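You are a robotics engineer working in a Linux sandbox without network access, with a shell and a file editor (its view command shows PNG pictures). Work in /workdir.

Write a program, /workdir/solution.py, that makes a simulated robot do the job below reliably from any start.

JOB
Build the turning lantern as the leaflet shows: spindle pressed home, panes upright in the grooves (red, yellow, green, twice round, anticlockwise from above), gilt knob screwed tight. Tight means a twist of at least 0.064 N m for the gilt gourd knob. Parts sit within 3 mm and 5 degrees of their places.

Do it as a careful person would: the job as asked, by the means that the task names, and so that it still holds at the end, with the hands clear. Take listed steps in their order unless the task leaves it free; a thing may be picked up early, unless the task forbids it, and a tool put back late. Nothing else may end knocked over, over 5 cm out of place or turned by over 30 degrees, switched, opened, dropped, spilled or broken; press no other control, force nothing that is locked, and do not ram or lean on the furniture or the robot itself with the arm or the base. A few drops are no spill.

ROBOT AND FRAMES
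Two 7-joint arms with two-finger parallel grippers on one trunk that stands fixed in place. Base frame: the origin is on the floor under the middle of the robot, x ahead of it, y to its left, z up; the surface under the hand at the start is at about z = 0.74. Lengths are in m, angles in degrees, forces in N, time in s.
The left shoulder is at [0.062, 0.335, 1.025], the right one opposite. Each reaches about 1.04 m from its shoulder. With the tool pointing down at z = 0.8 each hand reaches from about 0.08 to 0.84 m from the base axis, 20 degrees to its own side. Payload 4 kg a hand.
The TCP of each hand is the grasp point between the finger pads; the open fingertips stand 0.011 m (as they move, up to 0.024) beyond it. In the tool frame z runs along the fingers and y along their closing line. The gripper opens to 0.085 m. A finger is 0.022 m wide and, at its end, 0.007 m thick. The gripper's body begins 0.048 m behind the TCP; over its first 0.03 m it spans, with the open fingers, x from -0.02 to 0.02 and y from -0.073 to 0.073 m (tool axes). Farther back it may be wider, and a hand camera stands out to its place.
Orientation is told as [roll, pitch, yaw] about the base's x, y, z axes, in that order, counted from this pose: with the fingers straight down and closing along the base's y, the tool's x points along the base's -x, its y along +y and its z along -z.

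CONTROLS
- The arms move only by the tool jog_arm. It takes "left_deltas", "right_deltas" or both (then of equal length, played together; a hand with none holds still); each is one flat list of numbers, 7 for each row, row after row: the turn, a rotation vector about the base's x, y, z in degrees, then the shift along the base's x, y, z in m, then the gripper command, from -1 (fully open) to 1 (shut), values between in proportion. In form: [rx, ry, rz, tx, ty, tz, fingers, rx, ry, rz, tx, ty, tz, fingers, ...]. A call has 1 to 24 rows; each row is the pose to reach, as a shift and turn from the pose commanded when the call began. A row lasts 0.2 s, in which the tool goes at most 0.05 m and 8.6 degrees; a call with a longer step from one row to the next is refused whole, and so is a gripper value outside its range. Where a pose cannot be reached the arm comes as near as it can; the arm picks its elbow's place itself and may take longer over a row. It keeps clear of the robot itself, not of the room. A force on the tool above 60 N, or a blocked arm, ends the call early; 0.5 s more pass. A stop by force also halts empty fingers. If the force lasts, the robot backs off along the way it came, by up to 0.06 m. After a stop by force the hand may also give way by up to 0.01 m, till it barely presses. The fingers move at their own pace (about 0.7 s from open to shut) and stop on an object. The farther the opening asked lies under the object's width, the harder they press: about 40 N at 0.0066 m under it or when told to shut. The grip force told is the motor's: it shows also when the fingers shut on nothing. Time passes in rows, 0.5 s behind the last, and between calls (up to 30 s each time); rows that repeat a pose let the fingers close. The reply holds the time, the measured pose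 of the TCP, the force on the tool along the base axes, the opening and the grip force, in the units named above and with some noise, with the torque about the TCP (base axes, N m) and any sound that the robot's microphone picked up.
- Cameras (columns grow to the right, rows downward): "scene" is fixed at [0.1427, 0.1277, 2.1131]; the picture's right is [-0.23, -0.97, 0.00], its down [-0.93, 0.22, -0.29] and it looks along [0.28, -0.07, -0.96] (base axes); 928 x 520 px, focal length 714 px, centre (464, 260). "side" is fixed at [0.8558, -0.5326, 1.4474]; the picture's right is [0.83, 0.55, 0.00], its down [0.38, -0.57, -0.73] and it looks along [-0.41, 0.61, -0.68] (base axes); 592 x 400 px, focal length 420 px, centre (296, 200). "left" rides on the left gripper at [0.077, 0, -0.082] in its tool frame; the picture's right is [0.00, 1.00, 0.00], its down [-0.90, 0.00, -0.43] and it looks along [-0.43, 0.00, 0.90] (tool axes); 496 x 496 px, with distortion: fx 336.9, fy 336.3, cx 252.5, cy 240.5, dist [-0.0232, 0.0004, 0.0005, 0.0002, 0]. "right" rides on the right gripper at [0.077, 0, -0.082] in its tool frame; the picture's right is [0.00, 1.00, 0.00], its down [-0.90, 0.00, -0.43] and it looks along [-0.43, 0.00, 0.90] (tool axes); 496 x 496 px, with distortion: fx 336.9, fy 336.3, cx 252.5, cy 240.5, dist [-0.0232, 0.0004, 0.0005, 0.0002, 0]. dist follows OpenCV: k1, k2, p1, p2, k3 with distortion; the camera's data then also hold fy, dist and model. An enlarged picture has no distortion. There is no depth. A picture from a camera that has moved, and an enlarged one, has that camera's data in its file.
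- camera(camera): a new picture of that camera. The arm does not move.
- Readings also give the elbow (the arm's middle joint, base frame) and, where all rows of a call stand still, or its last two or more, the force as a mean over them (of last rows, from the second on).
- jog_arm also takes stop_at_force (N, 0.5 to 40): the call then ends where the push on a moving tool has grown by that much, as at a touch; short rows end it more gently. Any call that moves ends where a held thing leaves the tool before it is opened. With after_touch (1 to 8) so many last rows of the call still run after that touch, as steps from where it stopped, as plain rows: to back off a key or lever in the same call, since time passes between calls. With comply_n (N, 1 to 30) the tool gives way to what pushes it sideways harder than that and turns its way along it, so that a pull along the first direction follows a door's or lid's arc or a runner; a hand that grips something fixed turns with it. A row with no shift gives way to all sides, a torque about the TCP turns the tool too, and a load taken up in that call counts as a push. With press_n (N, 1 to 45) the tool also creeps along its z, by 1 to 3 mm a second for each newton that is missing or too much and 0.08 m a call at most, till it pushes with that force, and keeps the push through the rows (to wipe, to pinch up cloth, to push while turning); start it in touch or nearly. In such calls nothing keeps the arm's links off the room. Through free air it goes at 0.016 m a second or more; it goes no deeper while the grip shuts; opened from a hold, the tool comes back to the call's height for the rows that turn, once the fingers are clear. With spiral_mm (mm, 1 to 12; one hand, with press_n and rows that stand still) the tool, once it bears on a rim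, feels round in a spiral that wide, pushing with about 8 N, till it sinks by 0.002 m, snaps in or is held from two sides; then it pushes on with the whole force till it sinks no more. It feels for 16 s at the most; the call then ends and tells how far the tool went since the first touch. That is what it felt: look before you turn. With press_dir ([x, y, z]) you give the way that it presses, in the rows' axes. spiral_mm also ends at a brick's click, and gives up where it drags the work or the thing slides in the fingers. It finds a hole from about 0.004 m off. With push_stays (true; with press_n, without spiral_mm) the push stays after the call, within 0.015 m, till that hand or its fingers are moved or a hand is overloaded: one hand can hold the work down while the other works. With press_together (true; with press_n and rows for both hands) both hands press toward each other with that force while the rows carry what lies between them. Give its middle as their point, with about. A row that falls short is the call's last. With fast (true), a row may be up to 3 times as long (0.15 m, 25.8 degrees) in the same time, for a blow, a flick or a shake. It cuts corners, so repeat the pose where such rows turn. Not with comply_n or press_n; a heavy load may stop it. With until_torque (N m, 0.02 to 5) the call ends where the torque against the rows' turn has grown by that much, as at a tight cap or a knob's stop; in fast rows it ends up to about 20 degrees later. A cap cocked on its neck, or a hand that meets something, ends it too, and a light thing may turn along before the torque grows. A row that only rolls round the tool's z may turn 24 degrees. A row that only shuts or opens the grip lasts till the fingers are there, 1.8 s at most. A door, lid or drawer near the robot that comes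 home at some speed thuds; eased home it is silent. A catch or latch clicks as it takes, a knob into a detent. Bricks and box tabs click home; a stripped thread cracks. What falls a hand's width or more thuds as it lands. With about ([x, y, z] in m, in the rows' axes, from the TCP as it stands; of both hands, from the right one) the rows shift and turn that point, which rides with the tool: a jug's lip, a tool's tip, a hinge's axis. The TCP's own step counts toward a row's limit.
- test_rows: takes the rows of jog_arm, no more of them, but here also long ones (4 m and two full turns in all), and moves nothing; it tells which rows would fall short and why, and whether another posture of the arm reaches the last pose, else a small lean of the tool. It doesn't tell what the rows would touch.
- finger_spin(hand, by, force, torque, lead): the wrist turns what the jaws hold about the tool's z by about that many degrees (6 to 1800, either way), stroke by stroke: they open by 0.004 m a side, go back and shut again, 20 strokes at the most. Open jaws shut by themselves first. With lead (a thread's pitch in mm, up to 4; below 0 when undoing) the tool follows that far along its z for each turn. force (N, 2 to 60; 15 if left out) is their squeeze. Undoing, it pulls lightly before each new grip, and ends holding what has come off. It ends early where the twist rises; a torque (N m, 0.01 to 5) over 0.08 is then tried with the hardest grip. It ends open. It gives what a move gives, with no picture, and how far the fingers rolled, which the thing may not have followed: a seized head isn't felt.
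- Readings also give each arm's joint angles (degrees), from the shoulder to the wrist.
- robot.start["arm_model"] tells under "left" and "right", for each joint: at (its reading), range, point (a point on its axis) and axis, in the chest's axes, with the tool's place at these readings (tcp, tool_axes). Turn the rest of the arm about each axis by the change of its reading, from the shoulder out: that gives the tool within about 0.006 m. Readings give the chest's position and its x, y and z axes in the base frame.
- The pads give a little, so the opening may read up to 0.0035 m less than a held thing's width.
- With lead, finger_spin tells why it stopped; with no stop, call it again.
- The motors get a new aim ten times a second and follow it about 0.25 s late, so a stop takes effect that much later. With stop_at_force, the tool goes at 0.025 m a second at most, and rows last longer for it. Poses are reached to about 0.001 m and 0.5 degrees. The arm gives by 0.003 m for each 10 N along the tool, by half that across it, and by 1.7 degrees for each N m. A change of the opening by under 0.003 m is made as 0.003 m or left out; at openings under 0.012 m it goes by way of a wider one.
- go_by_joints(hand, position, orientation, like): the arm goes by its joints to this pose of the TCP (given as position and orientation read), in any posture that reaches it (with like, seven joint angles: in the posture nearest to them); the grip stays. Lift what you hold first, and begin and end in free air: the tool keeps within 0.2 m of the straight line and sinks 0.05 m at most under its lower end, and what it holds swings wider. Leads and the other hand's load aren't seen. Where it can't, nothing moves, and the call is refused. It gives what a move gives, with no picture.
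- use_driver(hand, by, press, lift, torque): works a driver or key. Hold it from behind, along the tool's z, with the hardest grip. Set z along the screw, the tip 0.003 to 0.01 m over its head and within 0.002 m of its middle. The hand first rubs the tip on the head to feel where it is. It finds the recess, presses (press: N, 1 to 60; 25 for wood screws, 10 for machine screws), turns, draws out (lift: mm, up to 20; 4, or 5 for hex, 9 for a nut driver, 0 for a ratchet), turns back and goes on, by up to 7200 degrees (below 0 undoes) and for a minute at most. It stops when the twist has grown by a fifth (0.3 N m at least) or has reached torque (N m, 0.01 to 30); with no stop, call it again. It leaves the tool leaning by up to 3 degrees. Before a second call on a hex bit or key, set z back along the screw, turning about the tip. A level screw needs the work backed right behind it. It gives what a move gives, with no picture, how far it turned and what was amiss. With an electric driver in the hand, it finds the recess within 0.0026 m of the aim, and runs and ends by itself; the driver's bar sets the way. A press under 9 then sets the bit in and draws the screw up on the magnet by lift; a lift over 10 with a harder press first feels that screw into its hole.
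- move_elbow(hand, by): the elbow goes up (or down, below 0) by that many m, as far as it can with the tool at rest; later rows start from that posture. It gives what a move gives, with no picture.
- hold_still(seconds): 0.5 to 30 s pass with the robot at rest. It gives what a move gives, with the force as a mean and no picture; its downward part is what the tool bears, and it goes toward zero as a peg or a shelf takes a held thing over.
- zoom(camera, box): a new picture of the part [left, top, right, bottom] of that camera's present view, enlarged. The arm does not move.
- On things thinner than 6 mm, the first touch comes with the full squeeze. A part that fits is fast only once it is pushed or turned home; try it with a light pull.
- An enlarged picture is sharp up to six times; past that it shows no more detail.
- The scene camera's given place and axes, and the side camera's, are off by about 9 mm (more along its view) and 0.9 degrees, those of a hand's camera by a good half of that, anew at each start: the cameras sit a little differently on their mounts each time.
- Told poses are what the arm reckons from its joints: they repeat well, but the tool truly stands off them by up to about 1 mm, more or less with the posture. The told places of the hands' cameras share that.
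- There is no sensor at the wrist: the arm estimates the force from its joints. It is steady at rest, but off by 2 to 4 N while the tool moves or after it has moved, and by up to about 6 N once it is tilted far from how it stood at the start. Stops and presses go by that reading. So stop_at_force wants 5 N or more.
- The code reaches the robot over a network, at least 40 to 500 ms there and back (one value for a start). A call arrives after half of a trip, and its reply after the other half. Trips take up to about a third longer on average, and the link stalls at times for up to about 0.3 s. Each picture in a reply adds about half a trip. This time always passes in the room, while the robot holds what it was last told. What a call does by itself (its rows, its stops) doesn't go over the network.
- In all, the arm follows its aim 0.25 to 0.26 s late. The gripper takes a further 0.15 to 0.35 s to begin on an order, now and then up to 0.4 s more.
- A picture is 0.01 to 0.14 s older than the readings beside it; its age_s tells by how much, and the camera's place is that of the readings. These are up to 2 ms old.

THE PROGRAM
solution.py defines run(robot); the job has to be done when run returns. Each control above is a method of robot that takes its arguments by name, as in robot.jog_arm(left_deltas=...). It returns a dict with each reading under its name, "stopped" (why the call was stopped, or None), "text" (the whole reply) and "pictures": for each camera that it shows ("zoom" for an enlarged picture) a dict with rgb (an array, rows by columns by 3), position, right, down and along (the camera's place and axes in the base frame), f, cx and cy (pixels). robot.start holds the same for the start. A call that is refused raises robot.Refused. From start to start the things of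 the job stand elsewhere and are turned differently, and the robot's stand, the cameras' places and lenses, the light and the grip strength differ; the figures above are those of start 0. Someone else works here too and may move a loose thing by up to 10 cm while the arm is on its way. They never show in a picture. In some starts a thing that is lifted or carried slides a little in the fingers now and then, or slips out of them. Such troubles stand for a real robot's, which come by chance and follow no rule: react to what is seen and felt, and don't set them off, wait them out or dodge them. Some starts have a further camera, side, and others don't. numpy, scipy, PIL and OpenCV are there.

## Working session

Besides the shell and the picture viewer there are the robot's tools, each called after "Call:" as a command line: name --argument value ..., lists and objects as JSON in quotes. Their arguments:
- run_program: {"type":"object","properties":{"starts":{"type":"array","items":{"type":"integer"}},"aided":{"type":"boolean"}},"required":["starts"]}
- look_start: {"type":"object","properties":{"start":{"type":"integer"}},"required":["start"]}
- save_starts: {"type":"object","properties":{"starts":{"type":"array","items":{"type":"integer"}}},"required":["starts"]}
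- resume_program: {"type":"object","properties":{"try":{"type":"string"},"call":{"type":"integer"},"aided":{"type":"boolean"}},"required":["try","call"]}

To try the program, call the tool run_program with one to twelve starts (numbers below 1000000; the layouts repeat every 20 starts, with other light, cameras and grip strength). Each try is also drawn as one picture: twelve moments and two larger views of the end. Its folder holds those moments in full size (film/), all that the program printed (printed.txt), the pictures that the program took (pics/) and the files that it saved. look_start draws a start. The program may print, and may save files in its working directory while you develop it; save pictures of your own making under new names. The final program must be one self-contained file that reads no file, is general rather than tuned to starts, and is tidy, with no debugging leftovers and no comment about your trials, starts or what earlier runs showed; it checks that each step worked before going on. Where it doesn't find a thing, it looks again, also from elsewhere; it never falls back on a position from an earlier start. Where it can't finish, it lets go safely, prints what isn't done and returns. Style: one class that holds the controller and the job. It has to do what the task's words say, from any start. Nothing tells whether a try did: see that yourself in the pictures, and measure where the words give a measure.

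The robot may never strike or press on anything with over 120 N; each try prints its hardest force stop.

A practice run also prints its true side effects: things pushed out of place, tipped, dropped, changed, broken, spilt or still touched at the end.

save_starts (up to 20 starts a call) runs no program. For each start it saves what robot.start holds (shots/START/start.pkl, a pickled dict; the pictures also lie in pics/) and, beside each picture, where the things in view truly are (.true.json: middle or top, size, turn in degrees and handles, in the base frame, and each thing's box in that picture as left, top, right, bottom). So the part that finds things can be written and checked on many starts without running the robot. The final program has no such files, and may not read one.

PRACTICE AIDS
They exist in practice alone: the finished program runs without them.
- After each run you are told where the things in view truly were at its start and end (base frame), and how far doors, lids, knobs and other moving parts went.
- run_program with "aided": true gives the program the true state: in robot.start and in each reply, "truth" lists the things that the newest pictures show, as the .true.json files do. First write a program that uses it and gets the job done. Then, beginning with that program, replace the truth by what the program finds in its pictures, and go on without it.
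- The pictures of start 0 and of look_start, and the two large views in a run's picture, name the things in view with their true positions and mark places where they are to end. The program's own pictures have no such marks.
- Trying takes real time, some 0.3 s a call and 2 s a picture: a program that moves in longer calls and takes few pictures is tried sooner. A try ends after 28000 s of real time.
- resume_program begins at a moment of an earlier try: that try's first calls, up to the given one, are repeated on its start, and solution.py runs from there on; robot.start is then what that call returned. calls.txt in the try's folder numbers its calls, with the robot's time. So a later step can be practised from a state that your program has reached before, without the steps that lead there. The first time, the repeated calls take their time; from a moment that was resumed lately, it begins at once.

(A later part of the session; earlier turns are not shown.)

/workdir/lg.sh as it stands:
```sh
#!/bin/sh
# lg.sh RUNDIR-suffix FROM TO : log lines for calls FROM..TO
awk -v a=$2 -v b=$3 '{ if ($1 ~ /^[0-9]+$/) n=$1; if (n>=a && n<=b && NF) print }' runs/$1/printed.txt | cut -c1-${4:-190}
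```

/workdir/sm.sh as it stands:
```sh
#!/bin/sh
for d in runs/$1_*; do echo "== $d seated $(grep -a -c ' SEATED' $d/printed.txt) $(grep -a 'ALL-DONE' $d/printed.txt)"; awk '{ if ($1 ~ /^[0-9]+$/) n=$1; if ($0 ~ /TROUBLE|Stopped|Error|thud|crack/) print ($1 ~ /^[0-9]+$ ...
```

Call:
run_program --starts '[40,41,42,43,44,45,46,47,48,49,50,52]'

```text
start 40: the program ran to its end; ended at 299 s after 139 calls; force stops 0; side effects: lantern spindle is still touched; lantern light1 does not stay where it was left; lantern light0 does not stay where it was left; lantern light2 does not stay where it was left; picture: runs/025_start40/film.png
truly, at the start (base frame, m): lantern base middle [0.482, 0.007, 0.758], turned -93.0 degrees; battery tea light middle [0.292, -0.008, 0.757], turned -157.0 degrees; battery tea light middle [0.408, 0.17, 0.757], turned 96.0 degrees; battery tea light middle [0.311, 0.118, 0.757], turned 123.0 degrees; paper carp wheel middle [0.397, -0.214, 0.768], turned 144.0 degrees; grooved lantern post middle [0.584, 0.356, 0.818], turned -90.0 degrees; grooved lantern post middle [0.583, 0.301, 0.818], turned -90.0 degrees; grooved lantern post middle [0.583, 0.246, 0.818], turned -90.0 degrees; grooved lantern post middle [0.644, 0.356, 0.818], turned -90.0 degrees; grooved lantern post middle [0.643, 0.301, 0.818], turned -90.0 degrees; grooved lantern post middle [0.643, 0.246, 0.818], turned -90.0 degrees; red lantern pane middle [0.52, -0.246, 0.798], turned -68.0 degrees; yellow lantern pane middle [0.556, -0.335, 0.798], turned -68.0 degrees; green lantern pane middle [0.571, -0.225, 0.798], turned -68.0 degrees; red lantern pane middle [0.607, -0.314, 0.798], turned -68.0 degrees; yellow lantern pane middle [0.622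, -0.205, 0.798], turned -68.0 degrees
truly, at the end (base frame, m): lantern base middle [0.459, 0.356, 1.039], turned -65.0 degrees; battery tea light middle [0.437, 0.381, 1.034], turned -172.0 degrees; battery tea light middle [0.453, 0.345, 1.069], turned 122.0 degrees; battery tea light middle [0.488, 0.373, 1.042], turned 99.0 degrees; paper carp wheel middle [0.397, -0.214, 0.768], turned 144.0 degrees; grooved lantern post middle [0.584, 0.296, 0.818], turned -88.0 degrees; grooved lantern post middle [0.585, 0.241, 0.818], turned -88.0 degrees; grooved lantern post middle [0.587, 0.186, 0.818], turned -88.0 degrees; grooved lantern post middle [0.644, 0.298, 0.818], turned -87.0 degrees; grooved lantern post middle [0.645, 0.243, 0.818], turned -88.0 degrees; grooved lantern post middle [0.647, 0.188, 0.818], turned -88.0 degrees; red lantern pane middle [0.52, -0.246, 0.798], turned -68.0 degrees; yellow lantern pane middle [0.556, -0.335, 0.798], turned -68.0 degrees; green lantern pane middle [0.571, -0.225, 0.798], turned -68.0 degrees; red lantern pane middle [0.607, -0.314, 0.798], turned -68.0 degrees; yellow lantern pane middle [0.622, -0.205, 0.798], turned -68.0 degrees

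start 41: the program ran to its end; ended at 1047 s after 397 calls; force stops 0; side effects: none; picture: runs/025_start41/film.png
truly, at the start (base frame, m): lantern base middle [0.651, -0.043, 0.758], turned 6.0 degrees; battery tea light middle [0.395, -0.01, 0.757], turned 126.0 degrees; battery tea light middle [0.504, -0.007, 0.757], turned 2.0 degrees; battery tea light middle [0.443, -0.207, 0.757], turned -21.0 degrees; paper carp wheel middle [0.445, -0.348, 0.768], turned 38.0 degrees; grooved lantern post middle [0.652, 0.283, 0.818], turned -80.0 degrees; grooved lantern post middle [0.662, 0.229, 0.818], turned -80.0 degrees; grooved lantern post middle [0.671, 0.175, 0.818], turned -80.0 degrees; grooved lantern post middle [0.711, 0.294, 0.818], turned -80.0 degrees; grooved lantern post middle [0.721, 0.24, 0.818], turned -80.0 degrees; grooved lantern post middle [0.73, 0.186, 0.818], turned -80.0 degrees; red lantern pane middle [0.661, -0.244, 0.798], turned -97.0 degrees; yellow lantern pane middle [0.649, -0.339, 0.798], turned -97.0 degrees; green lantern pane middle [0.715, -0.25, 0.798], turned -97.0 degrees; red lantern pane middle [0.704, -0.346, 0.798], turned -97.0 degrees; yellow lantern pane middle [0.77, -0.257, 0.798], turned -97.0 degrees
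truly, at the end (base frame, m): lantern base middle [0.554, -0.023, 0.758], turned 6.0 degrees; battery tea light middle [0.551, 0.006, 0.772], turned 54.0 degrees; battery tea light middle [0.582, -0.035, 0.772], turned -49.0 degrees; battery tea light middle [0.53, -0.04, 0.772], turned 78.0 degrees; paper carp wheel middle [0.554, -0.023, 0.829], turned 58.0 degrees; grooved lantern post middle [0.512, 0.036, 0.828], turned 126.0 degrees; grooved lantern post middle [0.482, -0.03, 0.828], turned -175.0 degrees; grooved lantern post middle [0.524, -0.09, 0.828], turned -114.0 degrees; grooved lantern post middle [0.584, 0.044, 0.829], turned 66.0 degrees; grooved lantern post middle [0.627, -0.016, 0.829], turned 6.0 degrees; grooved lantern post middle [0.597, -0.082, 0.828], turned -55.0 degrees; red lantern pane middle [0.495, 0.004, 0.83], turned 65.0 degrees; yellow lantern pane middle [0.501, -0.06, 0.83], turned -55.0 degrees; green lantern pane middle [0.561, -0.088, 0.83], turned -175.0 degrees; red lantern pane middle [0.613, -0.05, 0.83], turned 65.0 degrees; yellow lantern pane middle [0.607, 0.015, 0.83], turned -55.0 degrees

start 42: the program ran to its end; ended at 942 s after 403 calls; force stops 0; side effects: none; picture: runs/025_start42/film.png
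truly, at the start (base frame, m): lantern base middle [0.617, 0.037, 0.758], turned 4.0 degrees; battery tea light middle [0.444, 0.085, 0.757], turned -4.0 degrees; battery tea light middle [0.386, -0.238, 0.757], turned 31.0 degrees; battery tea light middle [0.454, -0.001, 0.757], turned 6.0 degrees; paper carp wheel middle [0.563, -0.127, 0.768], turned 17.0 degrees; grooved lantern post middle [0.594, 0.29, 0.818], turned -87.0 degrees; grooved lantern post middle [0.596, 0.235, 0.818], turned -87.0 degrees; grooved lantern post middle [0.599, 0.18, 0.818], turned -87.0 degrees; grooved lantern post middle [0.653, 0.293, 0.818], turned -87.0 degrees; grooved lantern post middle [0.656, 0.238, 0.818], turned -87.0 degrees; grooved lantern post middle [0.659, 0.183, 0.818], turned -87.0 degrees; red lantern pane middle [0.543, -0.249, 0.798], turned -95.0 degrees; yellow lantern pane middle [0.535, -0.345, 0.798], turned -95.0 degrees; green lantern pane middle [0.598, -0.254, 0.798], turned -95.0 degrees; red lantern pane middle [0.589, -0.349, 0.798], turned -95.0 degrees; yellow lantern pane middle [0.652, -0.258, 0.798], turned -95.0 degrees
truly, at the end (base frame, m): lantern base middle [0.52, 0.026, 0.758], turned 3.0 degrees; battery tea light middle [0.52, 0.056, 0.772], turned 33.0 degrees; battery tea light middle [0.496, 0.01, 0.772], turned 121.0 degrees; battery tea light middle [0.548, 0.011, 0.772], turned -96.0 degrees; paper carp wheel middle [0.521, 0.026, 0.829], turned 35.0 degrees; grooved lantern post middle [0.448, 0.023, 0.829], turned -178.0 degrees; grooved lantern post middle [0.56, -0.036, 0.828], turned -58.0 degrees; grooved lantern post middle [0.487, -0.039, 0.828], turned -118.0 degrees; grooved lantern post middle [0.554, 0.09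, 0.828], turned 62.0 degrees; grooved lantern post middle [0.481, 0.087, 0.828], turned 122.0 degrees; grooved lantern post middle [0.593, 0.029, 0.829], turned 2.0 degrees; red lantern pane middle [0.463, 0.056, 0.83], turned -118.0 degrees; yellow lantern pane middle [0.466, -0.01, 0.83], turned -58.0 degrees; green lantern pane middle [0.523, -0.039, 0.83], turned -178.0 degrees; red lantern pane middle [0.578, -0.004, 0.83], turned 62.0 degrees; yellow lantern pane middle [0.575, 0.061, 0.83], turned -58.0 degrees

start 43: the program ran to its end; ended at 976 s after 394 calls; force stops 0; side effects: none; picture: runs/025_start43/film.png
truly, at the start (base frame, m): lantern base middle [0.62, -0.031, 0.758], turned -108.0 degrees; battery tea light middle [0.676, 0.161, 0.757], turned 159.0 degrees; battery tea light middle [0.461, 0.055, 0.757], turned -71.0 degrees; battery tea light middle [0.403, -0.296, 0.757], turned 113.0 degrees; paper carp wheel middle [0.4, -0.079, 0.768], turned 59.0 degrees; grooved lantern post middle [0.624, 0.37, 0.818], turned -102.0 degrees; grooved lantern post middle [0.612, 0.316, 0.818], turned -102.0 degrees; grooved lantern post middle [0.601, 0.263, 0.818], turned -102.0 degrees; grooved lantern post middle [0.682, 0.357, 0.818], turned -102.0 degrees; grooved lantern post middle [0.671, 0.304, 0.818], turned -102.0 degrees; grooved lantern post middle [0.659, 0.25, 0.818], turned -102.0 degrees; red lantern pane middle [0.552, -0.235, 0.798], turned -93.0 degrees; yellow lantern pane middle [0.548, -0.331, 0.798], turned -93.0 degrees; green lantern pane middle [0.607, -0.237, 0.798], turned -93.0 degrees; red lantern pane middle [0.603, -0.333, 0.798], turned -93.0 degrees; yellow lantern pane middle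 [0.662, -0.24, 0.798], turned -93.0 degrees
truly, at the end (base frame, m): lantern base middle [0.551, -0.022, 0.758], turned -110.0 degrees; battery tea light middle [0.528, -0.041, 0.772], turned 142.0 degrees; battery tea light middle [0.546, 0.007, 0.772], turned -19.0 degrees; battery tea light middle [0.58, -0.032, 0.772], turned 170.0 degrees; paper carp wheel middle [0.551, -0.022, 0.829], turned 54.0 degrees; grooved lantern post middle [0.504, 0.034, 0.828], turned 130.0 degrees; grooved lantern post middle [0.525, -0.091, 0.828], turned -111.0 degrees; grooved lantern post middle [0.479, -0.034, 0.828], turned -171.0 degrees; grooved lantern post middle [0.576, 0.046, 0.828], turned 70.0 degrees; grooved lantern post middle [0.623, -0.01, 0.828], turned 9.0 degrees; grooved lantern post middle [0.597, -0.079, 0.828], turned -50.0 degrees; red lantern pane middle [0.612, -0.045, 0.83], turned -111.0 degrees; yellow lantern pane middle [0.5, -0.063, 0.83], turned -51.0 degrees; green lantern pane middle [0.562, -0.086, 0.83], turned 9.0 degrees; red lantern pane middle [0.49, 0.001, 0.83], turned 69.0 degrees; yellow lantern pane middle [0.601, 0.019, 0.83], turned -51.0 degrees

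start 44: the program ran to its end; ended at 946 s after 397 calls; force stops 0; side effects: none; picture: runs/025_start44/film.png
truly, at the start (base frame, m): lantern base middle [0.504, 0.05, 0.758], turned 124.0 degrees; battery tea light middle [0.273, -0.008, 0.757], turned -91.0 degrees; battery tea light middle [0.33, 0.108, 0.757], turned -104.0 degrees; battery tea light middle [0.328, 0.023, 0.757], turned 101.0 degrees; paper carp wheel middle [0.375, -0.148, 0.768], turned -90.0 degrees; grooved lantern post middle [0.563, 0.4, 0.818], turned -104.0 degrees; grooved lantern post middle [0.549, 0.347, 0.818], turned -104.0 degrees; grooved lantern post middle [0.536, 0.294, 0.818], turned -104.0 degrees; grooved lantern post middle [0.621, 0.386, 0.818], turned -104.0 degrees; grooved lantern post middle [0.608, 0.332, 0.818], turned -104.0 degrees; grooved lantern post middle [0.594, 0.279, 0.818], turned -104.0 degrees; red lantern pane middle [0.473, -0.192, 0.798], turned -76.0 degrees; yellow lantern pane middle [0.496, -0.285, 0.798], turned -76.0 degrees; green lantern pane middle [0.526, -0.179, 0.798], turned -76.0 degrees; red lantern pane middle [0.549, -0.272, 0.798], turned -76.0 degrees; yellow lantern pane middle [0.58, -0.166, 0.798], turned -76.0 degrees
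truly, at the end (base frame, m): lantern base middle [0.504, 0.05, 0.758], turned 124.0 degrees; battery tea light middle [0.532, 0.037, 0.772], turned -87.0 degrees; battery tea light middle [0.502, 0.081, 0.772], turned -56.0 degrees; battery tea light middle [0.48, 0.033, 0.772], turned 76.0 degrees; paper carp wheel middle [0.505, 0.05, 0.829], turned -116.0 degrees; grooved lantern post middle [0.545, -0.011, 0.828], turned -56.0 degrees; grooved lantern post middle [0.432, 0.045, 0.828], turned -176.0 degrees; grooved lantern post middle [0.473, -0.016, 0.828], turned -116.0 degrees; grooved lantern post middle [0.536, 0.116, 0.829], turned 64.0 degrees; grooved lantern post middle [0.463, 0.11, 0.829], turned 124.0 degrees; grooved lantern post middle [0.577, 0.055, 0.829], turned 4.0 degrees; red lantern pane middle [0.563, 0.022, 0.83], turned 64.0 degrees; yellow lantern pane middle [0.451, 0.013, 0.83], turned -56.0 degrees; green lantern pane middle [0.509, -0.015, 0.83], turned 4.0 degrees; red lantern pane middle [0.446, 0.078, 0.83], turned 64.0 degrees; yellow lantern pane middle [0.558, 0.087, 0.83], turned -56.0 degrees

start 45: the program ran to its end; ended at 906 s after 385 calls; force stops 0; side effects: none; picture: runs/025_start45/film.png
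truly, at the start (base frame, m): lantern base middle [0.654, -0.034, 0.758], turned 24.0 degrees; battery tea light middle [0.47, 0.04, 0.757], turned -124.0 degrees; battery tea light middle [0.44, -0.269, 0.757], turned 108.0 degrees; battery tea light middle [0.559, -0.347, 0.757], turned -15.0 degrees; paper carp wheel middle [0.432, -0.173, 0.768], turned 38.0 degrees; grooved lantern post middle [0.647, 0.311, 0.818], turned -74.0 degrees; grooved lantern post middle [0.662, 0.258, 0.818], turned -74.0 degrees; grooved lantern post middle [0.678, 0.205, 0.818], turned -74.0 degrees; grooved lantern post middle [0.705, 0.327, 0.818], turned -74.0 degrees; grooved lantern post middle [0.72, 0.274, 0.818], turned -74.0 degrees; grooved lantern post middle [0.735, 0.222, 0.818], turned -74.0 degrees; red lantern pane middle [0.624, -0.274, 0.798], turned -78.0 degrees; yellow lantern pane middle [0.644, -0.368, 0.798], turned -78.0 degrees; green lantern pane middle [0.678, -0.263, 0.798], turned -78.0 degrees; red lantern pane middle [0.698, -0.357, 0.798], turned -78.0 degrees; yellow lantern pane middle [0.732, -0.252, 0.798], turned -78.0 degrees
truly, at the end (base frame, m): lantern base middle [0.548, -0.024, 0.758], turned 23.0 degrees; battery tea light middle [0.578, -0.028, 0.772], turned -174.0 degrees; battery tea light middle [0.53, -0.048, 0.772], turned -136.0 degrees; battery tea light middle [0.536, 0.003, 0.772], turned -42.0 degrees; paper carp wheel middle [0.547, -0.024, 0.829], turned 16.0 degrees; grooved lantern post middle [0.539, -0.097, 0.828], turned -97.0 degrees; grooved lantern post middle [0.489, 0.019, 0.828], turned 143.0 degrees; grooved lantern post middle [0.481, -0.053, 0.828], turned -157.0 degrees; grooved lantern post middle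 [0.556, 0.048, 0.828], turned 83.0 degrees; grooved lantern post middle [0.615, 0.004, 0.828], turned 23.0 degrees; grooved lantern post middle [0.606, -0.068, 0.828], turned -37.0 degrees; red lantern pane middle [0.483, -0.016, 0.83], turned -97.0 degrees; yellow lantern pane middle [0.509, -0.077, 0.83], turned -37.0 degrees; green lantern pane middle [0.522, 0.036, 0.83], turned 23.0 degrees; red lantern pane middle [0.612, -0.032, 0.83], turned -98.0 degrees; yellow lantern pane middle [0.587, 0.028, 0.83], turned -37.0 degrees

start 46: the program ran to its end; ended at 950 s after 380 calls; force stops 0; side effects: none; picture: runs/025_start46/film.png
truly, at the start (base frame, m): lantern base middle [0.521, 0.063, 0.758], turned -178.0 degrees; battery tea light middle [0.327, 0.112, 0.757], turned -88.0 degrees; battery tea light middle [0.473, -0.094, 0.757], turned -135.0 degrees; battery tea light middle [0.252, 0.115, 0.757], turned 41.0 degrees; paper carp wheel middle [0.313, -0.002, 0.768], turned -178.0 degrees; grooved lantern post middle [0.523, 0.333, 0.818], turned -80.0 degrees; grooved lantern post middle [0.532, 0.278, 0.818], turned -80.0 degrees; grooved lantern post middle [0.541, 0.224, 0.818], turned -80.0 degrees; grooved lantern post middle [0.582, 0.343, 0.818], turned -80.0 degrees; grooved lantern post middle [0.591, 0.288, 0.818], turned -80.0 degrees; grooved lantern post middle [0.601, 0.234, 0.818], turned -80.0 degrees; red lantern pane middle [0.345, -0.203, 0.798], turned -110.0 degrees; yellow lantern pane middle [0.312, -0.293, 0.798], turned -110.0 degrees; green lantern pane middle [0.397, -0.222, 0.798], turned -110.0 degrees; red lantern pane middle [0.363, -0.312, 0.798], turned -110.0 degrees; yellow lantern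 pane middle [0.448, -0.241, 0.798], turned -110.0 degrees
truly, at the end (base frame, m): lantern base middle [0.517, 0.034, 0.758], turned -179.0 degrees; battery tea light middle [0.517, 0.005, 0.772], turned -45.0 degrees; battery tea light middle [0.491, 0.049, 0.772], turned -122.0 degrees; paper carp wheel middle [0.517, 0.034, 0.829], turned -163.0 degrees; grooved lantern post middle [0.444, 0.033, 0.828], turned 180.0 degrees; grooved lantern post middle [0.554, -0.029, 0.828], turned -60.0 degrees; grooved lantern post middle [0.481, -0.029, 0.828], turned -120.0 degrees; grooved lantern post middle [0.553, 0.098, 0.828], turned 61.0 degrees; grooved lantern post middle [0.48, 0.097, 0.828], turned 120.0 degrees; grooved lantern post middle [0.59, 0.035, 0.828], turned 1.0 degrees; red lantern pane middle [0.517, -0.031, 0.83], turned 0.0 degrees; yellow lantern pane middle [0.46, 0.066, 0.83], turned 60.0 degrees; green lantern pane middle [0.461, 0.001, 0.83], turned -60.0 degrees; red lantern pane middle [0.516, 0.099, 0.83], turned 180.0 degrees; yellow lantern pane middle [0.573, 0.002, 0.83], turned 60.0 degrees; green lantern pane middle [0.573, 0.067, 0.83], turned -60.0 degrees

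start 47: the program ran to its end; ended at 923 s after 380 calls; force stops 0; side effects: none; picture: runs/025_start47/film.png
truly, at the start (base frame, m): lantern base middle [0.466, -0.018, 0.758], turned -86.0 degrees; battery tea light middle [0.33, -0.08, 0.757], turned -45.0 degrees; battery tea light middle [0.587, -0.169, 0.757], turned -70.0 degrees; battery tea light middle [0.267, -0.048, 0.757], turned -4.0 degrees; paper carp wheel middle [0.297, -0.253, 0.768], turned 60.0 degrees; grooved lantern post middle [0.496, 0.3, 0.818], turned -78.0 degrees; grooved lantern post middle [0.508, 0.246, 0.818], turned -78.0 degrees; grooved lantern post middle [0.52, 0.193, 0.818], turned -78.0 degrees; grooved lantern post middle [0.555, 0.313, 0.818], turned -78.0 degrees; grooved lantern post middle [0.567, 0.259, 0.818], turned -78.0 degrees; grooved lantern post middle [0.578, 0.205, 0.818], turned -78.0 degrees; red lantern pane middle [0.416, -0.276, 0.798], turned -96.0 degrees; yellow lantern pane middle [0.406, -0.372, 0.798], turned -96.0 degrees; green lantern pane middle [0.471, -0.282, 0.798], turned -96.0 degrees; red lantern pane middle [0.461, -0.378, 0.798], turned -96.0 degrees; yellow lantern pane middle [0.525, -0.288, 0.798], turned -96.0 degrees
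truly, at the end (base frame, m): lantern base middle [0.466, -0.017, 0.758], turned -86.0 degrees; battery tea light middle [0.45, 0.008, 0.772], turned -56.0 degrees; battery tea light middle [0.497, -0.015, 0.772], turned 24.0 degrees; battery tea light middle [0.454, -0.044, 0.772], turned 46.0 degrees; paper carp wheel middle [0.467, -0.017, 0.829], turned 79.0 degrees; grooved lantern post middle [0.532, -0.049, 0.829], turned -26.0 degrees; grooved lantern post middle [0.406, -0.058, 0.828], turned -146.0 degrees; grooved lantern post middle [0.472, -0.09, 0.829], turned -86.0 degrees; grooved lantern post middle [0.527, 0.024, 0.828], turned 34.0 degrees; grooved lantern post middle [0.461, 0.056, 0.829], turned 94.0 degrees; grooved lantern post middle [0.401, 0.015, 0.829], turned 154.0 degrees; red lantern pane middle [0.495, 0.042, 0.83], turned -26.0 degrees; yellow lantern pane middle [0.43, 0.037, 0.83], turned 34.0 degrees; green lantern pane middle [0.531, -0.013, 0.83], turned -86.0 degrees; red lantern pane middle [0.438, -0.076, 0.83], turned -26.0 degrees; yellow lantern pane middle [0.503, -0.071, 0.83], turned 34.0 degrees

start 48: the program ran to its end; ended at 891 s after 371 calls; force stops 0; side effects: none; picture: runs/025_start48/film.png
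truly, at the start (base frame, m): lantern base middle [0.516, -0.05, 0.758], turned 164.0 degrees; battery tea light middle [0.275, 0.097, 0.757], turned -48.0 degrees; battery tea light middle [0.492, 0.161, 0.757], turned 7.0 degrees; battery tea light middle [0.371, 0.157, 0.757], turned -54.0 degrees; paper carp wheel middle [0.288, -0.16, 0.768], turned 103.0 degrees; grooved lantern post middle [0.518, 0.376, 0.818], turned -96.0 degrees; grooved lantern post middle [0.513, 0.321, 0.818], turned -96.0 degrees; grooved lantern post middle [0.508, 0.267, 0.818], turned -96.0 degrees; grooved lantern post middle [0.578, 0.37, 0.818], turned -96.0 degrees; grooved lantern post middle [0.573, 0.316, 0.818], turned -96.0 degrees; grooved lantern post middle [0.567, 0.261, 0.818], turned -96.0 degrees; red lantern pane middle [0.386, -0.226, 0.798], turned -96.0 degrees; yellow lantern pane middle [0.375, -0.322, 0.798], turned -96.0 degrees; green lantern pane middle [0.44, -0.232, 0.798], turned -96.0 degrees; red lantern pane middle [0.43, -0.328, 0.798], turned -96.0 degrees; yellow lantern pane middle [0.495, -0.238, 0.798], turned -96.0 degrees
truly, at the end (base frame, m): lantern base middle [0.517, -0.05, 0.758], turned 161.0 degrees; battery tea light middle [0.508, -0.078, 0.772], turned -7.0 degrees; battery tea light middle [0.547, -0.044, 0.772], turned -12.0 degrees; battery tea light middle [0.497, -0.028, 0.772], turned -132.0 degrees; paper carp wheel middle [0.516, -0.05, 0.829], turned 55.0 degrees; grooved lantern post middle [0.503, 0.022, 0.828], turned 101.0 degrees; grooved lantern post middle [0.448, -0.026, 0.828], turned 161.0 degrees; grooved lantern post middle [0.462, -0.098, 0.828], turned -139.0 degrees; grooved lantern post middle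 [0.572, -0.002, 0.828], turned 41.0 degrees; grooved lantern post middle [0.586, -0.074, 0.829], turned -19.0 degrees; grooved lantern post middle [0.531, -0.122, 0.828], turned -79.0 degrees; red lantern pane middle [0.538, 0.012, 0.83], turned -19.0 degrees; yellow lantern pane middle [0.56, -0.099, 0.83], turned 41.0 degrees; green lantern pane middle [0.581, -0.037, 0.83], turned -80.0 degrees; red lantern pane middle [0.495, -0.111, 0.83], turned 161.0 degrees; yellow lantern pane middle [0.474, -0.001, 0.83], turned 41.0 degrees

start 49: the program ran to its end; ended at 914 s after 384 calls; force stops 0; side effects: none; picture: runs/025_start49/film.png
truly, at the start (base frame, m): lantern base middle [0.62, -0.009, 0.758], turned 18.0 degrees; battery tea light middle [0.415, -0.085, 0.757], turned -83.0 degrees; battery tea light middle [0.443, 0.019, 0.757], turned 123.0 degrees; battery tea light middle [0.435, -0.321, 0.757], turned 119.0 degrees; paper carp wheel middle [0.394, -0.189, 0.768], turned 149.0 degrees; grooved lantern post middle [0.616, 0.292, 0.818], turned -81.0 degrees; grooved lantern post middle [0.625, 0.238, 0.818], turned -81.0 degrees; grooved lantern post middle [0.633, 0.183, 0.818], turned -81.0 degrees; grooved lantern post middle [0.675, 0.301, 0.818], turned -81.0 degrees; grooved lantern post middle [0.684, 0.247, 0.818], turned -81.0 degrees; grooved lantern post middle [0.692, 0.193, 0.818], turned -81.0 degrees; red lantern pane middle [0.525, -0.228, 0.798], turned -99.0 degrees; yellow lantern pane middle [0.51, -0.323, 0.798], turned -99.0 degrees; green lantern pane middle [0.579, -0.236, 0.798], turned -99.0 degrees; red lantern pane middle [0.564, -0.331, 0.798], turned -99.0 degrees; yellow lantern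 pane middle [0.633, -0.245, 0.798], turned -99.0 degrees
truly, at the end (base frame, m): lantern base middle [0.552, -0.014, 0.758], turned 18.0 degrees; battery tea light middle [0.582, -0.021, 0.772], turned -69.0 degrees; battery tea light middle [0.543, 0.014, 0.772], turned 12.0 degrees; battery tea light middle [0.532, -0.036, 0.772], turned 15.0 degrees; paper carp wheel middle [0.552, -0.014, 0.829], turned 153.0 degrees; grooved lantern post middle [0.498, 0.035, 0.828], turned 138.0 degrees; grooved lantern post middle [0.536, -0.086, 0.828], turned -103.0 degrees; grooved lantern post middle [0.482, -0.036, 0.828], turned -163.0 degrees; grooved lantern post middle [0.567, 0.057, 0.828], turned 78.0 degrees; grooved lantern post middle [0.621, 0.008, 0.828], turned 18.0 degrees; grooved lantern post middle [0.606, -0.063, 0.828], turned -42.0 degrees; red lantern pane middle [0.615, -0.028, 0.83], turned -102.0 degrees; yellow lantern pane middle [0.508, -0.062, 0.83], turned -43.0 degrees; green lantern pane middle [0.571, -0.076, 0.83], turned 17.0 degrees; red lantern pane middle [0.488, -0.001, 0.83], turned -103.0 degrees; yellow lantern pane middle [0.596, 0.034, 0.83], turned -43.0 degrees

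start 50: the program ran to its end; ended at 1043 s after 399 calls; force stops 0; side effects: none; picture: runs/025_start50/film.png
truly, at the start (base frame, m): lantern base middle [0.639, 0.065, 0.758], turned 146.0 degrees; battery tea light middle [0.458, -0.016, 0.757], turned -84.0 degrees; battery tea light middle [0.449, 0.089, 0.757], turned -5.0 degrees; battery tea light middle [0.383, 0.191, 0.757], turned -105.0 degrees; paper carp wheel middle [0.476, -0.188, 0.768], turned -38.0 degrees; grooved lantern post middle [0.649, 0.403, 0.818], turned -88.0 degrees; grooved lantern post middle [0.651, 0.348, 0.818], turned -88.0 degrees; grooved lantern post middle [0.653, 0.293, 0.818], turned -88.0 degrees; grooved lantern post middle [0.709, 0.405, 0.818], turned -88.0 degrees; grooved lantern post middle [0.711, 0.35, 0.818], turned -88.0 degrees; grooved lantern post middle [0.713, 0.295, 0.818], turned -88.0 degrees; red lantern pane middle [0.596, -0.187, 0.798], turned -94.0 degrees; yellow lantern pane middle [0.589, -0.282, 0.798], turned -94.0 degrees; green lantern pane middle [0.65, -0.19, 0.798], turned -94.0 degrees; red lantern pane middle [0.644, -0.286, 0.798], turned -94.0 degrees; yellow lantern pane middle [0.705, -0.194, 0.798], turned -94.0 degrees
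truly, at the end (base frame, m): lantern base middle [0.524, 0.019, 0.758], turned 137.0 degrees; battery tea light middle [0.504, -0.003, 0.772], turned -61.0 degrees; battery tea light middle [0.514, 0.047, 0.772], turned 42.0 degrees; battery tea light middle [0.553, 0.013, 0.772], turned 146.0 degrees; paper carp wheel middle [0.524, 0.019, 0.829], turned -15.0 degrees; grooved lantern post middle [0.47, 0.068, 0.828], turned 137.0 degrees; grooved lantern post middle [0.454, -0.003, 0.828], turned -163.0 degrees; grooved lantern post middle [0.507, -0.052, 0.829], turned -103.0 degrees; grooved lantern post middle [0.54, 0.09, 0.828], turned 77.0 degrees; grooved lantern post middle [0.593, 0.04, 0.829], turned 17.0 degrees; grooved lantern post middle [0.577, -0.031, 0.828], turned -43.0 degrees; red lantern pane middle [0.587, 0.004, 0.83], turned -103.0 degrees; yellow lantern pane middle [0.479, -0.029, 0.83], turned -43.0 degrees; green lantern pane middle [0.542, -0.044, 0.83], turned 16.0 degrees; red lantern pane middle [0.46, 0.033, 0.83], turned -103.0 degrees; yellow lantern pane middle [0.568, 0.067, 0.83], turned -43.0 degrees

start 52: the program ran to its end; ended at 964 s after 387 calls; force stops 0; side effects: none; picture: runs/025_start52/film.png
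truly, at the start (base frame, m): lantern base middle [0.496, -0.063, 0.758], turned 90.0 degrees; battery tea light middle [0.237, -0.291, 0.757], turned -74.0 degrees; battery tea light middle [0.251, -0.095, 0.757], turned 1.0 degrees; battery tea light middle [0.266, -0.407, 0.757], turned 85.0 degrees; paper carp wheel middle [0.374, -0.246, 0.768], turned 133.0 degrees; grooved lantern post middle [0.551, 0.25, 0.818], turned -90.0 degrees; grooved lantern post middle [0.551, 0.195, 0.818], turned -90.0 degrees; grooved lantern post middle [0.551, 0.14, 0.818], turned -90.0 degrees; grooved lantern post middle [0.611, 0.25, 0.818], turned -90.0 degrees; grooved lantern post middle [0.611, 0.195, 0.818], turned -90.0 degrees; grooved lantern post middle [0.611, 0.14, 0.818], turned -90.0 degrees; red lantern pane middle [0.48, -0.311, 0.798], turned -94.0 degrees; yellow lantern pane middle [0.473, -0.407, 0.798], turned -94.0 degrees; green lantern pane middle [0.535, -0.315, 0.798], turned -94.0 degrees; red lantern pane middle [0.528, -0.411, 0.798], turned -94.0 degrees; yellow lantern pane middle [0.59, -0.319, 0.798], turned -94.0 degrees
truly, at the end (base frame, m): lantern base middle [0.497, -0.063, 0.758], turned 84.0 degrees; battery tea light middle [0.51, -0.09, 0.772], turned -124.0 degrees; battery tea light middle [0.467, -0.061, 0.772], turned -19.0 degrees; battery tea light middle [0.514, -0.038, 0.772], turned -145.0 degrees; paper carp wheel middle [0.497, -0.063, 0.829], turned 159.0 degrees; grooved lantern post middle [0.437, -0.02, 0.828], turned 144.0 degrees; grooved lantern post middle [0.489, -0.136, 0.829], turned -95.0 degrees; grooved lantern post middle [0.43, -0.093, 0.828], turned -156.0 degrees; grooved lantern post middle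 [0.563, -0.033, 0.829], turned 24.0 degrees; grooved lantern post middle [0.504, 0.01, 0.829], turned 84.0 degrees; grooved lantern post middle [0.556, -0.106, 0.829], turned -36.0 degrees; red lantern pane middle [0.47, -0.003, 0.83], turned 24.0 degrees; yellow lantern pane middle [0.561, -0.07, 0.83], turned -96.0 degrees; green lantern pane middle [0.535, -0.01, 0.83], turned -36.0 degrees; red lantern pane middle [0.523, -0.123, 0.83], turned 24.0 degrees; yellow lantern pane middle [0.432, -0.056, 0.83], turned -96.0 degrees
```

```bash
cd /workdir; ./sm.sh 025 190
```

```text
== runs/025_start40 seated 3 
  93  224.5 TROUBLE the base is not where it was seen @ miss < locate_base < sight < insert < install < install
 100  234.8 TROUBLE the base is not where it was seen @ miss < locate_base < sight < insert < install < install
 107  245.2 TROUBLE the base is not where it was seen @ miss < locate_base < sight < insert < install < install
 114  255.4 TROUBLE the base is not where it was seen @ miss < locate_base < sight < insert < install < install
 121  265.9 TROUBLE the base is not where it was seen @ miss < locate_base < sight < insert < install < install
 128  276.2 TROUBLE the base is not where it was seen @ miss < locate_base < sight < insert < install < install
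 135  286.6 TROUBLE the base is not where it was seen @ miss < locate_base < sight < insert < install < install
135: Stopped, as the base is not where it was seen. Not done: spindle, wheel, post, pane, roof, knob, screwing the knob tight.
 138  296.0 TROUBLE in recover the spindle met something on its way down
== runs/025_start41 seated 18  396 1044.1 ALL-DONE
== runs/025_start42 seated 18  401  938.6 ALL-DONE
  75  165.3 TROUBLE jog_arm was refused: row 6 steps farther than a row can; nothing moved @ call < call < follow < go < park < travel < take < drag < make_room < install < install
 216  425.0 TROUBLE the pane slipped out of the fingers @ lose < follow < move < lift < lift < fetch < install < install
== runs/025_start43 seated 18  393  972.7 ALL-DONE
== runs/025_start44 seated 18  396  941.2 ALL-DONE
== runs/025_start45 seated 18  384  903.2 ALL-DONE
== runs/025_start46 seated 18  378  943.4 ALL-DONE
== runs/025_start47 seated 18  379  919.6 ALL-DONE
== runs/025_start48 seated 18  370  888.4 ALL-DONE
== runs/025_start49 seated 18  383  910.5 ALL-DONE
== runs/025_start50 seated 18  398 1040.1 ALL-DONE
 333  728.1 TROUBLE the knob is not where it was seen @ miss < fetch < install < install
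== runs/025_start52 seated 18  386  961.1 ALL-DONE
```

View /workdir/runs/025_start40/film.png

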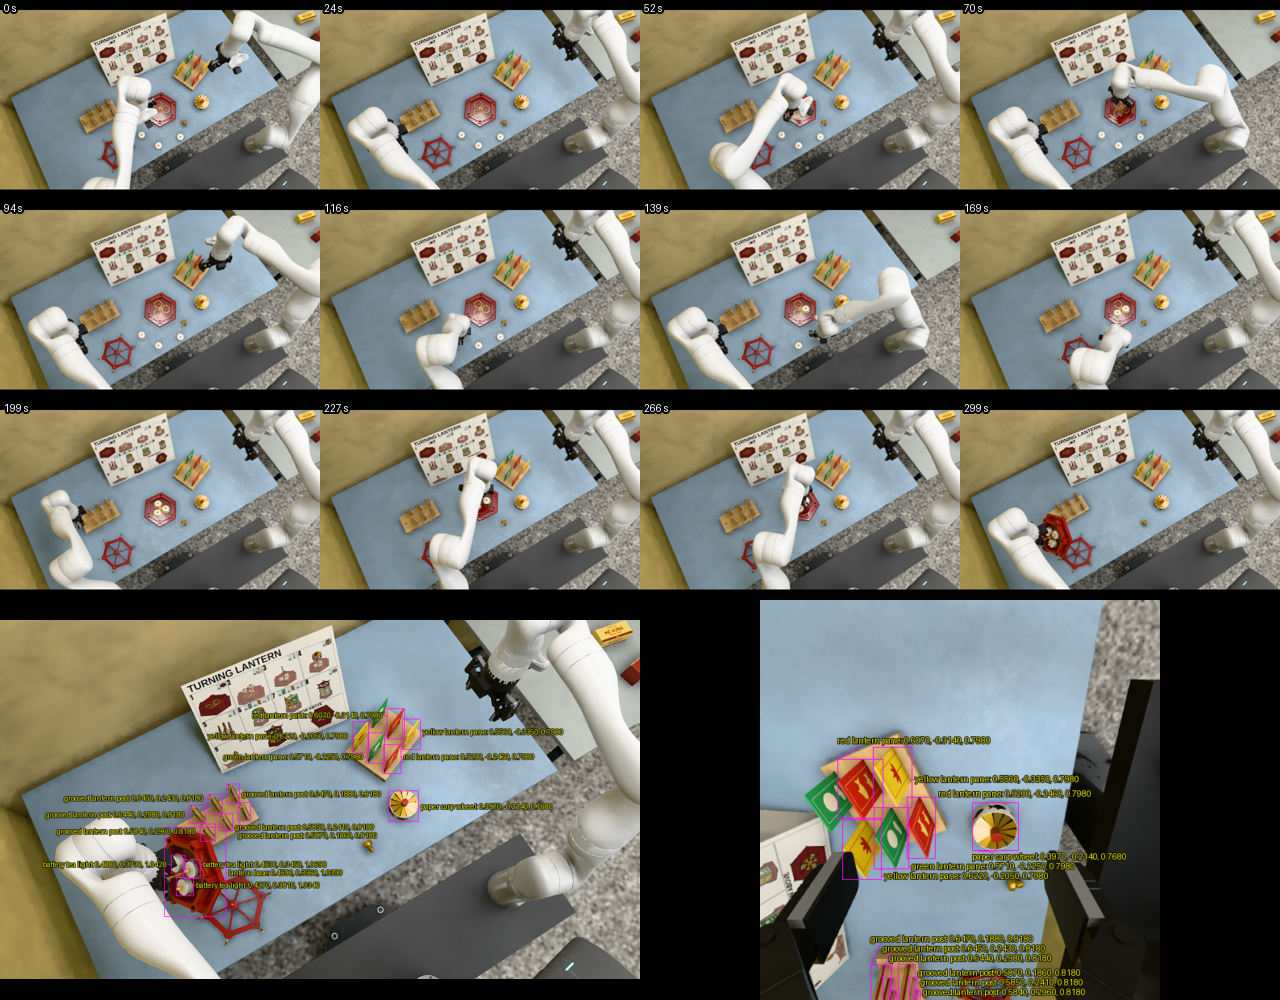

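```bash
cd /workdir && ./lg.sh 025_start40 76 94; echo; ./lg.sh 025_start42 66 78; echo; ./lg.sh 025_start50 328 345
```

```text
  76  190.6   fit#39 tea light [512.3 5.6 754.0|0.2 0.3 -47.7] step [0.2, 0.1, -1.0, 0.2, 0.3, 0.0] sup 0.60 n500 t0.3
  76  190.6 SEATED tea light 2
  76  190.6 INSTALL spindle
  77  194.6   jog l 11  [630.8 330.1 1009.6|-0.1 0.3 -123.0] w85.2 F [0.0, -1.0, -0.3] j3 -21 j7 -65 
  78  194.6   fit#40 post rack [613.3 299.2 740.0|0.0 0.0 -0.0] step [-1.9, -5.7, 0.0, 0.0, 0.0, -2.0] sup 0.72 n500 t0.4
  78  194.6   fit#41 post rack [613.3 299.2 740.0|0.0 0.0 -0.0] step [-0.6, -1.8, 0.0, 0.0, 0.0, 2.0] sup 0.72 n500 t0.3
  79  199.5   jog l 11  [614.0 403.8 877.0|-0.2 -0.2 -90.2] w26.0 F [0.7, -0.6, 0.7] j3 -13 j7 -89 
  80  199.5   fit#42 spindle [613.5 403.4 752.0|-0.2 -0.0 -0.0] step [0.2, -0.8, 0.0, -0.2, -0.0, 0.0] sup 0.83 n500 t0.3
  81  201.8   jog l 2  [613.4 403.8 871.1|-0.1 -0.2 -90.2] w26.0 F [1.0, -0.1, 0.3] j3 -13 j7 -89 
  82  205.6   jog l 15 {'stop_at_force': 9} [613.6 403.8 805.3|0.0 0.2 -89.7] w26.0 F [0.2, 0.1, 1.6] j3 -12 j7 -91 
  83  207.5   jog l 2  [613.6 403.8 806.2|0.1 0.2 -89.7] w6.0 F [0.3, 0.3, 3.2] j3 -12 j7 -91 
  84  209.4   jog l 5  [613.5 403.1 830.3|0.1 0.2 -89.7] w6.0 F [1.3, -1.0, -0.4] j3 -12 j7 -91 
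  85  214.9   jog l 22  [482.1 7.0 839.0|0.1 0.0 -122.8] w6.0 F [2.1, -0.2, 1.5] j3 -22 j7 -109 
  85  214.9      {'heard': 'snap'}
  86  214.9   fit#43 base [482.2 7.2 740.0|0.0 0.0 117.1] step [-0.1, -0.1, 0.0, 0.0, -0.0, -0.1] sup 0.77 n500 t0.3
  87  214.9   fit#44 spindle HELD [0.0 -0.2 -54.3|-0.3 0.7 90.0] step [-0.1, 0.3, -0.5, -0.7, -0.3, 0.0] sup 0.42 n404 t0.3
  87  214.9   fit#45 spindle HELD [0.8 -0.1 -83.3|0.3 -0.4 90.0] step [1.1, -0.5, -14.4, 0.4, 0.3, 0.0] sup 0.62 n460 t0.2
  88  219.4   jog l 8  [483.6 8.1 868.8|-0.5 -0.1 -123.3] w6.0 F [0.4, -0.4, -4.5] j3 -24 j7 -108 
  89  219.4   fit#46 base [487.6 6.7 740.0|0.0 0.0 116.3] step [-2.9, -4.5, -0.0, -0.0, -0.0, -0.8] sup 0.16 n500 t0.3
  90  221.6   jog l 2  [483.7 8.1 868.9|-0.5 -0.1 -123.3] w6.0 F [0.0, -0.5, -4.2] j3 -24 j7 -108 
  91  221.6   fit#47 base [478.3 13.5 740.0|0.0 0.0 56.7] step [-4.2, 6.7, 0.0, 0.0, 0.0, 0.7] sup 0.24 n500 t0.3
  91  221.6   fit#48 base [478.4 13.5 740.0|0.0 0.0 116.7] step [3.7, 7.0, 0.0, 0.0, 0.0, 0.7] sup 0.25 n500 t0.2
  92  224.5   jog l 3  [483.0 8.4 948.5|-0.5 -0.1 -123.3] w6.0 F [1.3, -1.2, -4.1] j3 -24 j7 -105 
  93  224.5   fit#49 base [394.6 -0.0 740.0|0.0 0.0 5.3] step [4.7, 2.1, 0.0, 0.0, -0.0, -2.7] sup 0.11 n500 t0.3
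  93  224.5   fit#50 base [395.9 0.6 740.0|0.0 0.0 64.8] step [5.2, -4.1, -0.0, 0.0, 0.0, -3.2] sup 0.13 n500 t0.2
  93  224.5 TROUBLE the base is not where it was seen @ miss < locate_base < sight < insert < install < install
  94  227.1   jog l 2  [483.8 8.3 994.0|-0.5 -0.1 -123.3] w6.0 F [1.2, -0.7, -4.1] j3 -24 j7 -104 
  94  227.1 INSTALL spindle

  66  151.6   jog l 2  [454.2 -1.2 772.9|0.0 0.3 -105.0] w34.7 F [1.1, -0.5, 1.5] j3 -5 j7 -120 
  67  153.2   jog l 5  [453.9 -1.6 797.2|0.0 0.3 -105.0] w34.7 F [1.5, -0.2, -1.3] j3 -5 j7 -119 
  68  158.3   jog l 22  [644.8 24.1 819.0|0.2 -0.1 154.0] w34.3 F [1.4, 0.4, 1.0] j3 -27 j7 -13 
  69  158.3   fit#35 base [617.7 37.2 740.0|0.0 0.0 94.0] step [0.2, -0.1, -0.0, 0.0, -0.0, 0.0] sup 0.73 n500 t0.3
  70  158.3   fit#36 tea light HELD [0.2 0.1 -32.7|-0.5 0.4 105.0] step [-0.0, 0.2, -0.2, -0.2, -0.6, 0.0] sup 0.62 n859 t0.3
  70  158.3   fit#37 tea light HELD [0.3 0.1 -32.7|-0.6 0.4 105.0] step [-0.2, 0.3, 12.5, -0.2, -0.7, 0.0] sup 0.62 n861 t0.2
  71  160.8   jog l 3  [644.1 24.3 799.3|0.2 0.8 154.0] w34.3 F [0.9, 1.4, 0.7] j3 -28 j7 -14 
  72  162.9   jog l 8 {'stop_at_force': 7} [644.6 24.2 787.4|0.2 0.8 154.0] w34.3 F [1.4, 1.0, 1.1] j3 -28 j7 -14 
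  73  164.3   jog l 2  [644.8 24.3 788.1|0.2 0.8 154.0] w46.5 F [1.2, 0.9, 0.6] j3 -28 j7 -14 
  74  165.3   jog l 2  [644.9 24.3 833.2|0.2 0.9 154.0] w46.5 F [1.8, 0.3, 0.5] j3 -28 j7 -13 
  75  165.3   fit#38 tea light [645.2 23.9 753.8|-0.3 0.6 -101.0] step [0.1, 0.6, -1.2, -0.3, 0.6, 0.0] sup 0.61 n500 t0.3
  75  165.3 SEATED tea light 2
  75  165.3 INSTALL spindle
  75  165.3 TROUBLE jog_arm was refused: row 6 steps farther than a row can; nothing moved @ call < call < follow < go < park < travel < take < drag < make_room < install < install
  76  167.1   jog l 2  [643.7 25.1 878.6|0.2 0.9 154.0] w85.1 F [1.9, 0.3, 0.7] j3 -28 j7 -12 
  76  167.1 INSTALL spindle
  77  171.3   jog l 18  [460.4 399.9 1099.7|-0.1 -0.1 -90.1] w85.1 F [0.0, -0.8, -0.7] j3 -4 j7 -80 
  78  176.5   jog r 22  [622.3 -28.4 811.6|0.1 -0.2 -176.0] w24.1 F [-0.2, 0.2, 0.1] j3 -8 j7 -28 

 328  722.2   jog l 2  [523.3 18.8 938.2|-0.1 0.4 -154.2] w37.6 F [-0.4, 0.9, 0.1] j3 -25 j7 -72 
 329  723.5   jog l 2  [522.9 18.7 983.4|0.0 0.5 -154.2] w37.6 F [-0.4, -0.5, -0.2] j3 -25 j7 -71 
 330  723.5   fit#135 roof [523.8 18.7 886.8|0.0 0.1 -4.0] step [0.1, -0.4, 0.8, 0.0, 0.1, 0.0] sup 0.68 n500 t0.4
 330  723.5 SEATED roof 0
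 330  723.5 INSTALL knob
 331  728.1   jog l 13  [731.2 232.7 899.6|-0.3 0.3 -99.5] w85.2 F [-0.2, 0.4, 0.5] j3 -11 j7 -92 
 332  728.1   fit#136 knob [724.2 224.3 740.0|0.0 0.0 0.0] step [-5.8, 1.3, 0.0, 0.0, 0.0, 0.0] sup 0.02 n500 t0.3
 333  728.1   fit#137 knob [723.4 303.3 754.5|85.3 90.0 0.0] step [-5.0, 0.3, -0.0, -0.0, -0.0, -1.3] sup 0.12 n52 t0.2
 333  728.1   fit#138 knob [643.2 374.4 754.5|113.9 90.0 0.0] step [-4.8, 3.9, -0.0, -0.0, -0.0, -5.9] sup 0.12 n33 t0.0
 333  728.1   fit#139 knob [725.4 295.2 758.3|-180.0 66.3 85.6] step [2.1, 0.3, -0.0, -0.0, -0.0, -10.4] sup 0.14 n58 t0.0
 333  728.1   fit#140 knob [641.3 371.9 758.3|180.0 66.3 78.1] step [-2.9, 4.7, -0.0, 0.0, 0.0, 6.1] sup 0.10 n20 t0.0
 333  728.1   fit#141 knob [728.2 223.6 740.0|0.0 0.0 0.0] step [-1.8, 0.6, 0.0, -0.0, -0.0, -0.0] sup 0.02 n126 t0.0
 333  728.1   fit#142 knob [724.8 283.3 740.0|0.0 0.0 0.0] step [-1.7, 5.3, -0.0, 0.0, 0.0, -0.0] sup 0.15 n38 t0.0
 333  728.1   fit#143 knob [641.3 274.5 740.0|0.0 0.0 0.0] step [1.8, -3.5, 0.0, 0.0, -0.0, 0.0] sup 0.09 n31 t0.0
 333  728.1 TROUBLE the knob is not where it was seen @ miss < fetch < install < install
 334  733.3   jog l 2  [731.8 232.4 943.6|-0.3 0.3 -99.5] w85.2 F [-1.2, -0.9, -0.2] j3 -11 j7 -91 
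 334  733.3 INSTALL knob
 335  735.5   jog l 3  [732.1 233.4 902.0|0.0 -0.4 -99.5] w85.2 F [-1.7, -0.3, -0.4] j3 -13 j7 -92 
 336  735.5   fit#144 knob [726.4 224.3 740.0|0.0 0.0 0.0] step [-3.6, 1.3, 0.0, 0.0, 0.0, 0.0] sup 0.02 n500 t0.3
 337  735.5   fit#145 knob [723.9 303.2 754.5|87.6 90.0 0.0] step [-4.8, 0.5, -0.0, -0.0, -0.0, -3.6] sup 0.11 n49 t0.2
 337  735.5   fit#146 knob [643.4 372.9 754.5|114.7 90.0 0.0] step [-3.0, 3.1, -0.0, 0.0, -0.0, -6.7] sup 0.12 n31 t0.0
 337  735.5   fit#147 knob [723.5 293.7 758.3|-180.0 66.3 93.6] step [3.6, -0.6, -0.0, -0.0, 0.0, -2.4] sup 0.14 n65 t0.0
 337  735.5   fit#148 knob [641.1 371.7 758.3|180.0 66.3 78.6] step [-2.2, 3.2, 0.0, 0.0, 0.0, 6.6] sup 0.10 n18 t0.0
 337  735.5   fit#149 knob [724.1 222.5 740.0|0.0 0.0 0.0] step [-5.9, -0.5, 0.0, 0.0, 0.0, -0.0] sup 0.03 n124 t0.0
 337  735.5   fit#150 knob [724.3 284.0 740.0|0.0 0.0 0.0] step [-2.2, 6.0, -0.0, 0.0, 0.0, -0.0] sup 0.10 n32 t0.0
 337  735.5   fit#151 knob [641.1 276.7 740.0|0.0 0.0 0.0] step [1.6, -1.3, -0.0, -0.0, 0.0, 0.0] sup 0.10 n23 t0.0
 338  741.8   jog l 11  [459.5 399.1 1099.8|0.0 0.4 -89.9] w85.2 F [-0.8, -0.6, -0.8] j3 -13 j7 -83 
 341  741.8 SURVEY leaflet [820.0 110.0 740.0|0.0 0.0 -2.0]; base [523.7 19.2 740.0|0.0 0.0 116.1]; post rack [680.5 347.1 740.0|0.0 0.0 2.6]; pane rack [648.8 -239.1 740.0|0.0 0.0 -3.7]; kn
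 342  746.9   jog r 12  [761.5 -244.7 900.2|-0.1 -0.1 98.0] w84.8 F [-2.5, -0.5, 2.4] j3 17 j7 -86 
 343  746.9   fit#152 knob [777.2 -246.1 754.5|-104.3 90.0 0.0] step [-1.2, 0.2, 0.0, 0.0, 0.0, -3.7] sup 0.67 n489 t0.3
 343  746.9   fit#153 knob [776.0 -243.4 758.3|-180.0 66.3 -79.5] step [0.7, 0.0, 0.0, 0.0, 0.0, -7.5] sup 0.22 n464 t0.2
 343  746.9   fit#154 knob [775.3 -237.3 740.0|0.0 0.0 0.0] step [0.3, -4.3, 0.0, 0.0, 0.0, 0.0] sup 0.29 n500 t0.1
 343  746.9   fit#155 knob [775.5 -237.6 740.0|0.0 0.0 0.0] step [-0.0, -0.6, 0.0, 0.0, 0.0, 0.0] sup 0.29 n500 t0.1
 344  749.9   jog r 3  [758.9 -258.4 914.1|0.0 -0.1 97.4] w84.8 F [-0.7, -1.9, 3.6] j3 17 j7 -85 
 345  749.9   fit#156 knob [776.8 -246.6 754.5|-104.1 90.0 0.0] step [-0.4, 0.4, 0.0, 0.0, 0.0, -0.2] sup 0.67 n453 t0.3
 345  749.9   fit#157 knob [776.9 -246.6 754.5|-104.2 90.0 0.0] step [-0.3, 0.9, 0.0, 0.0, 0.0, -3.8] sup 0.67 n453 t0.2
 345  749.9   fit#158 knob [776.2 -244.0 758.3|180.0 66.3 -74.9] step [1.4, 1.0, 0.0, 0.0, 0.0, -2.9] sup 0.26 n421 t0.2
 345  749.9   fit#159 knob [774.7 -238.1 740.0|0.0 0.0 0.0] step [0.0, -1.4, 0.0, 0.0, 0.0, 0.0] sup 0.31 n479 t0.1
```

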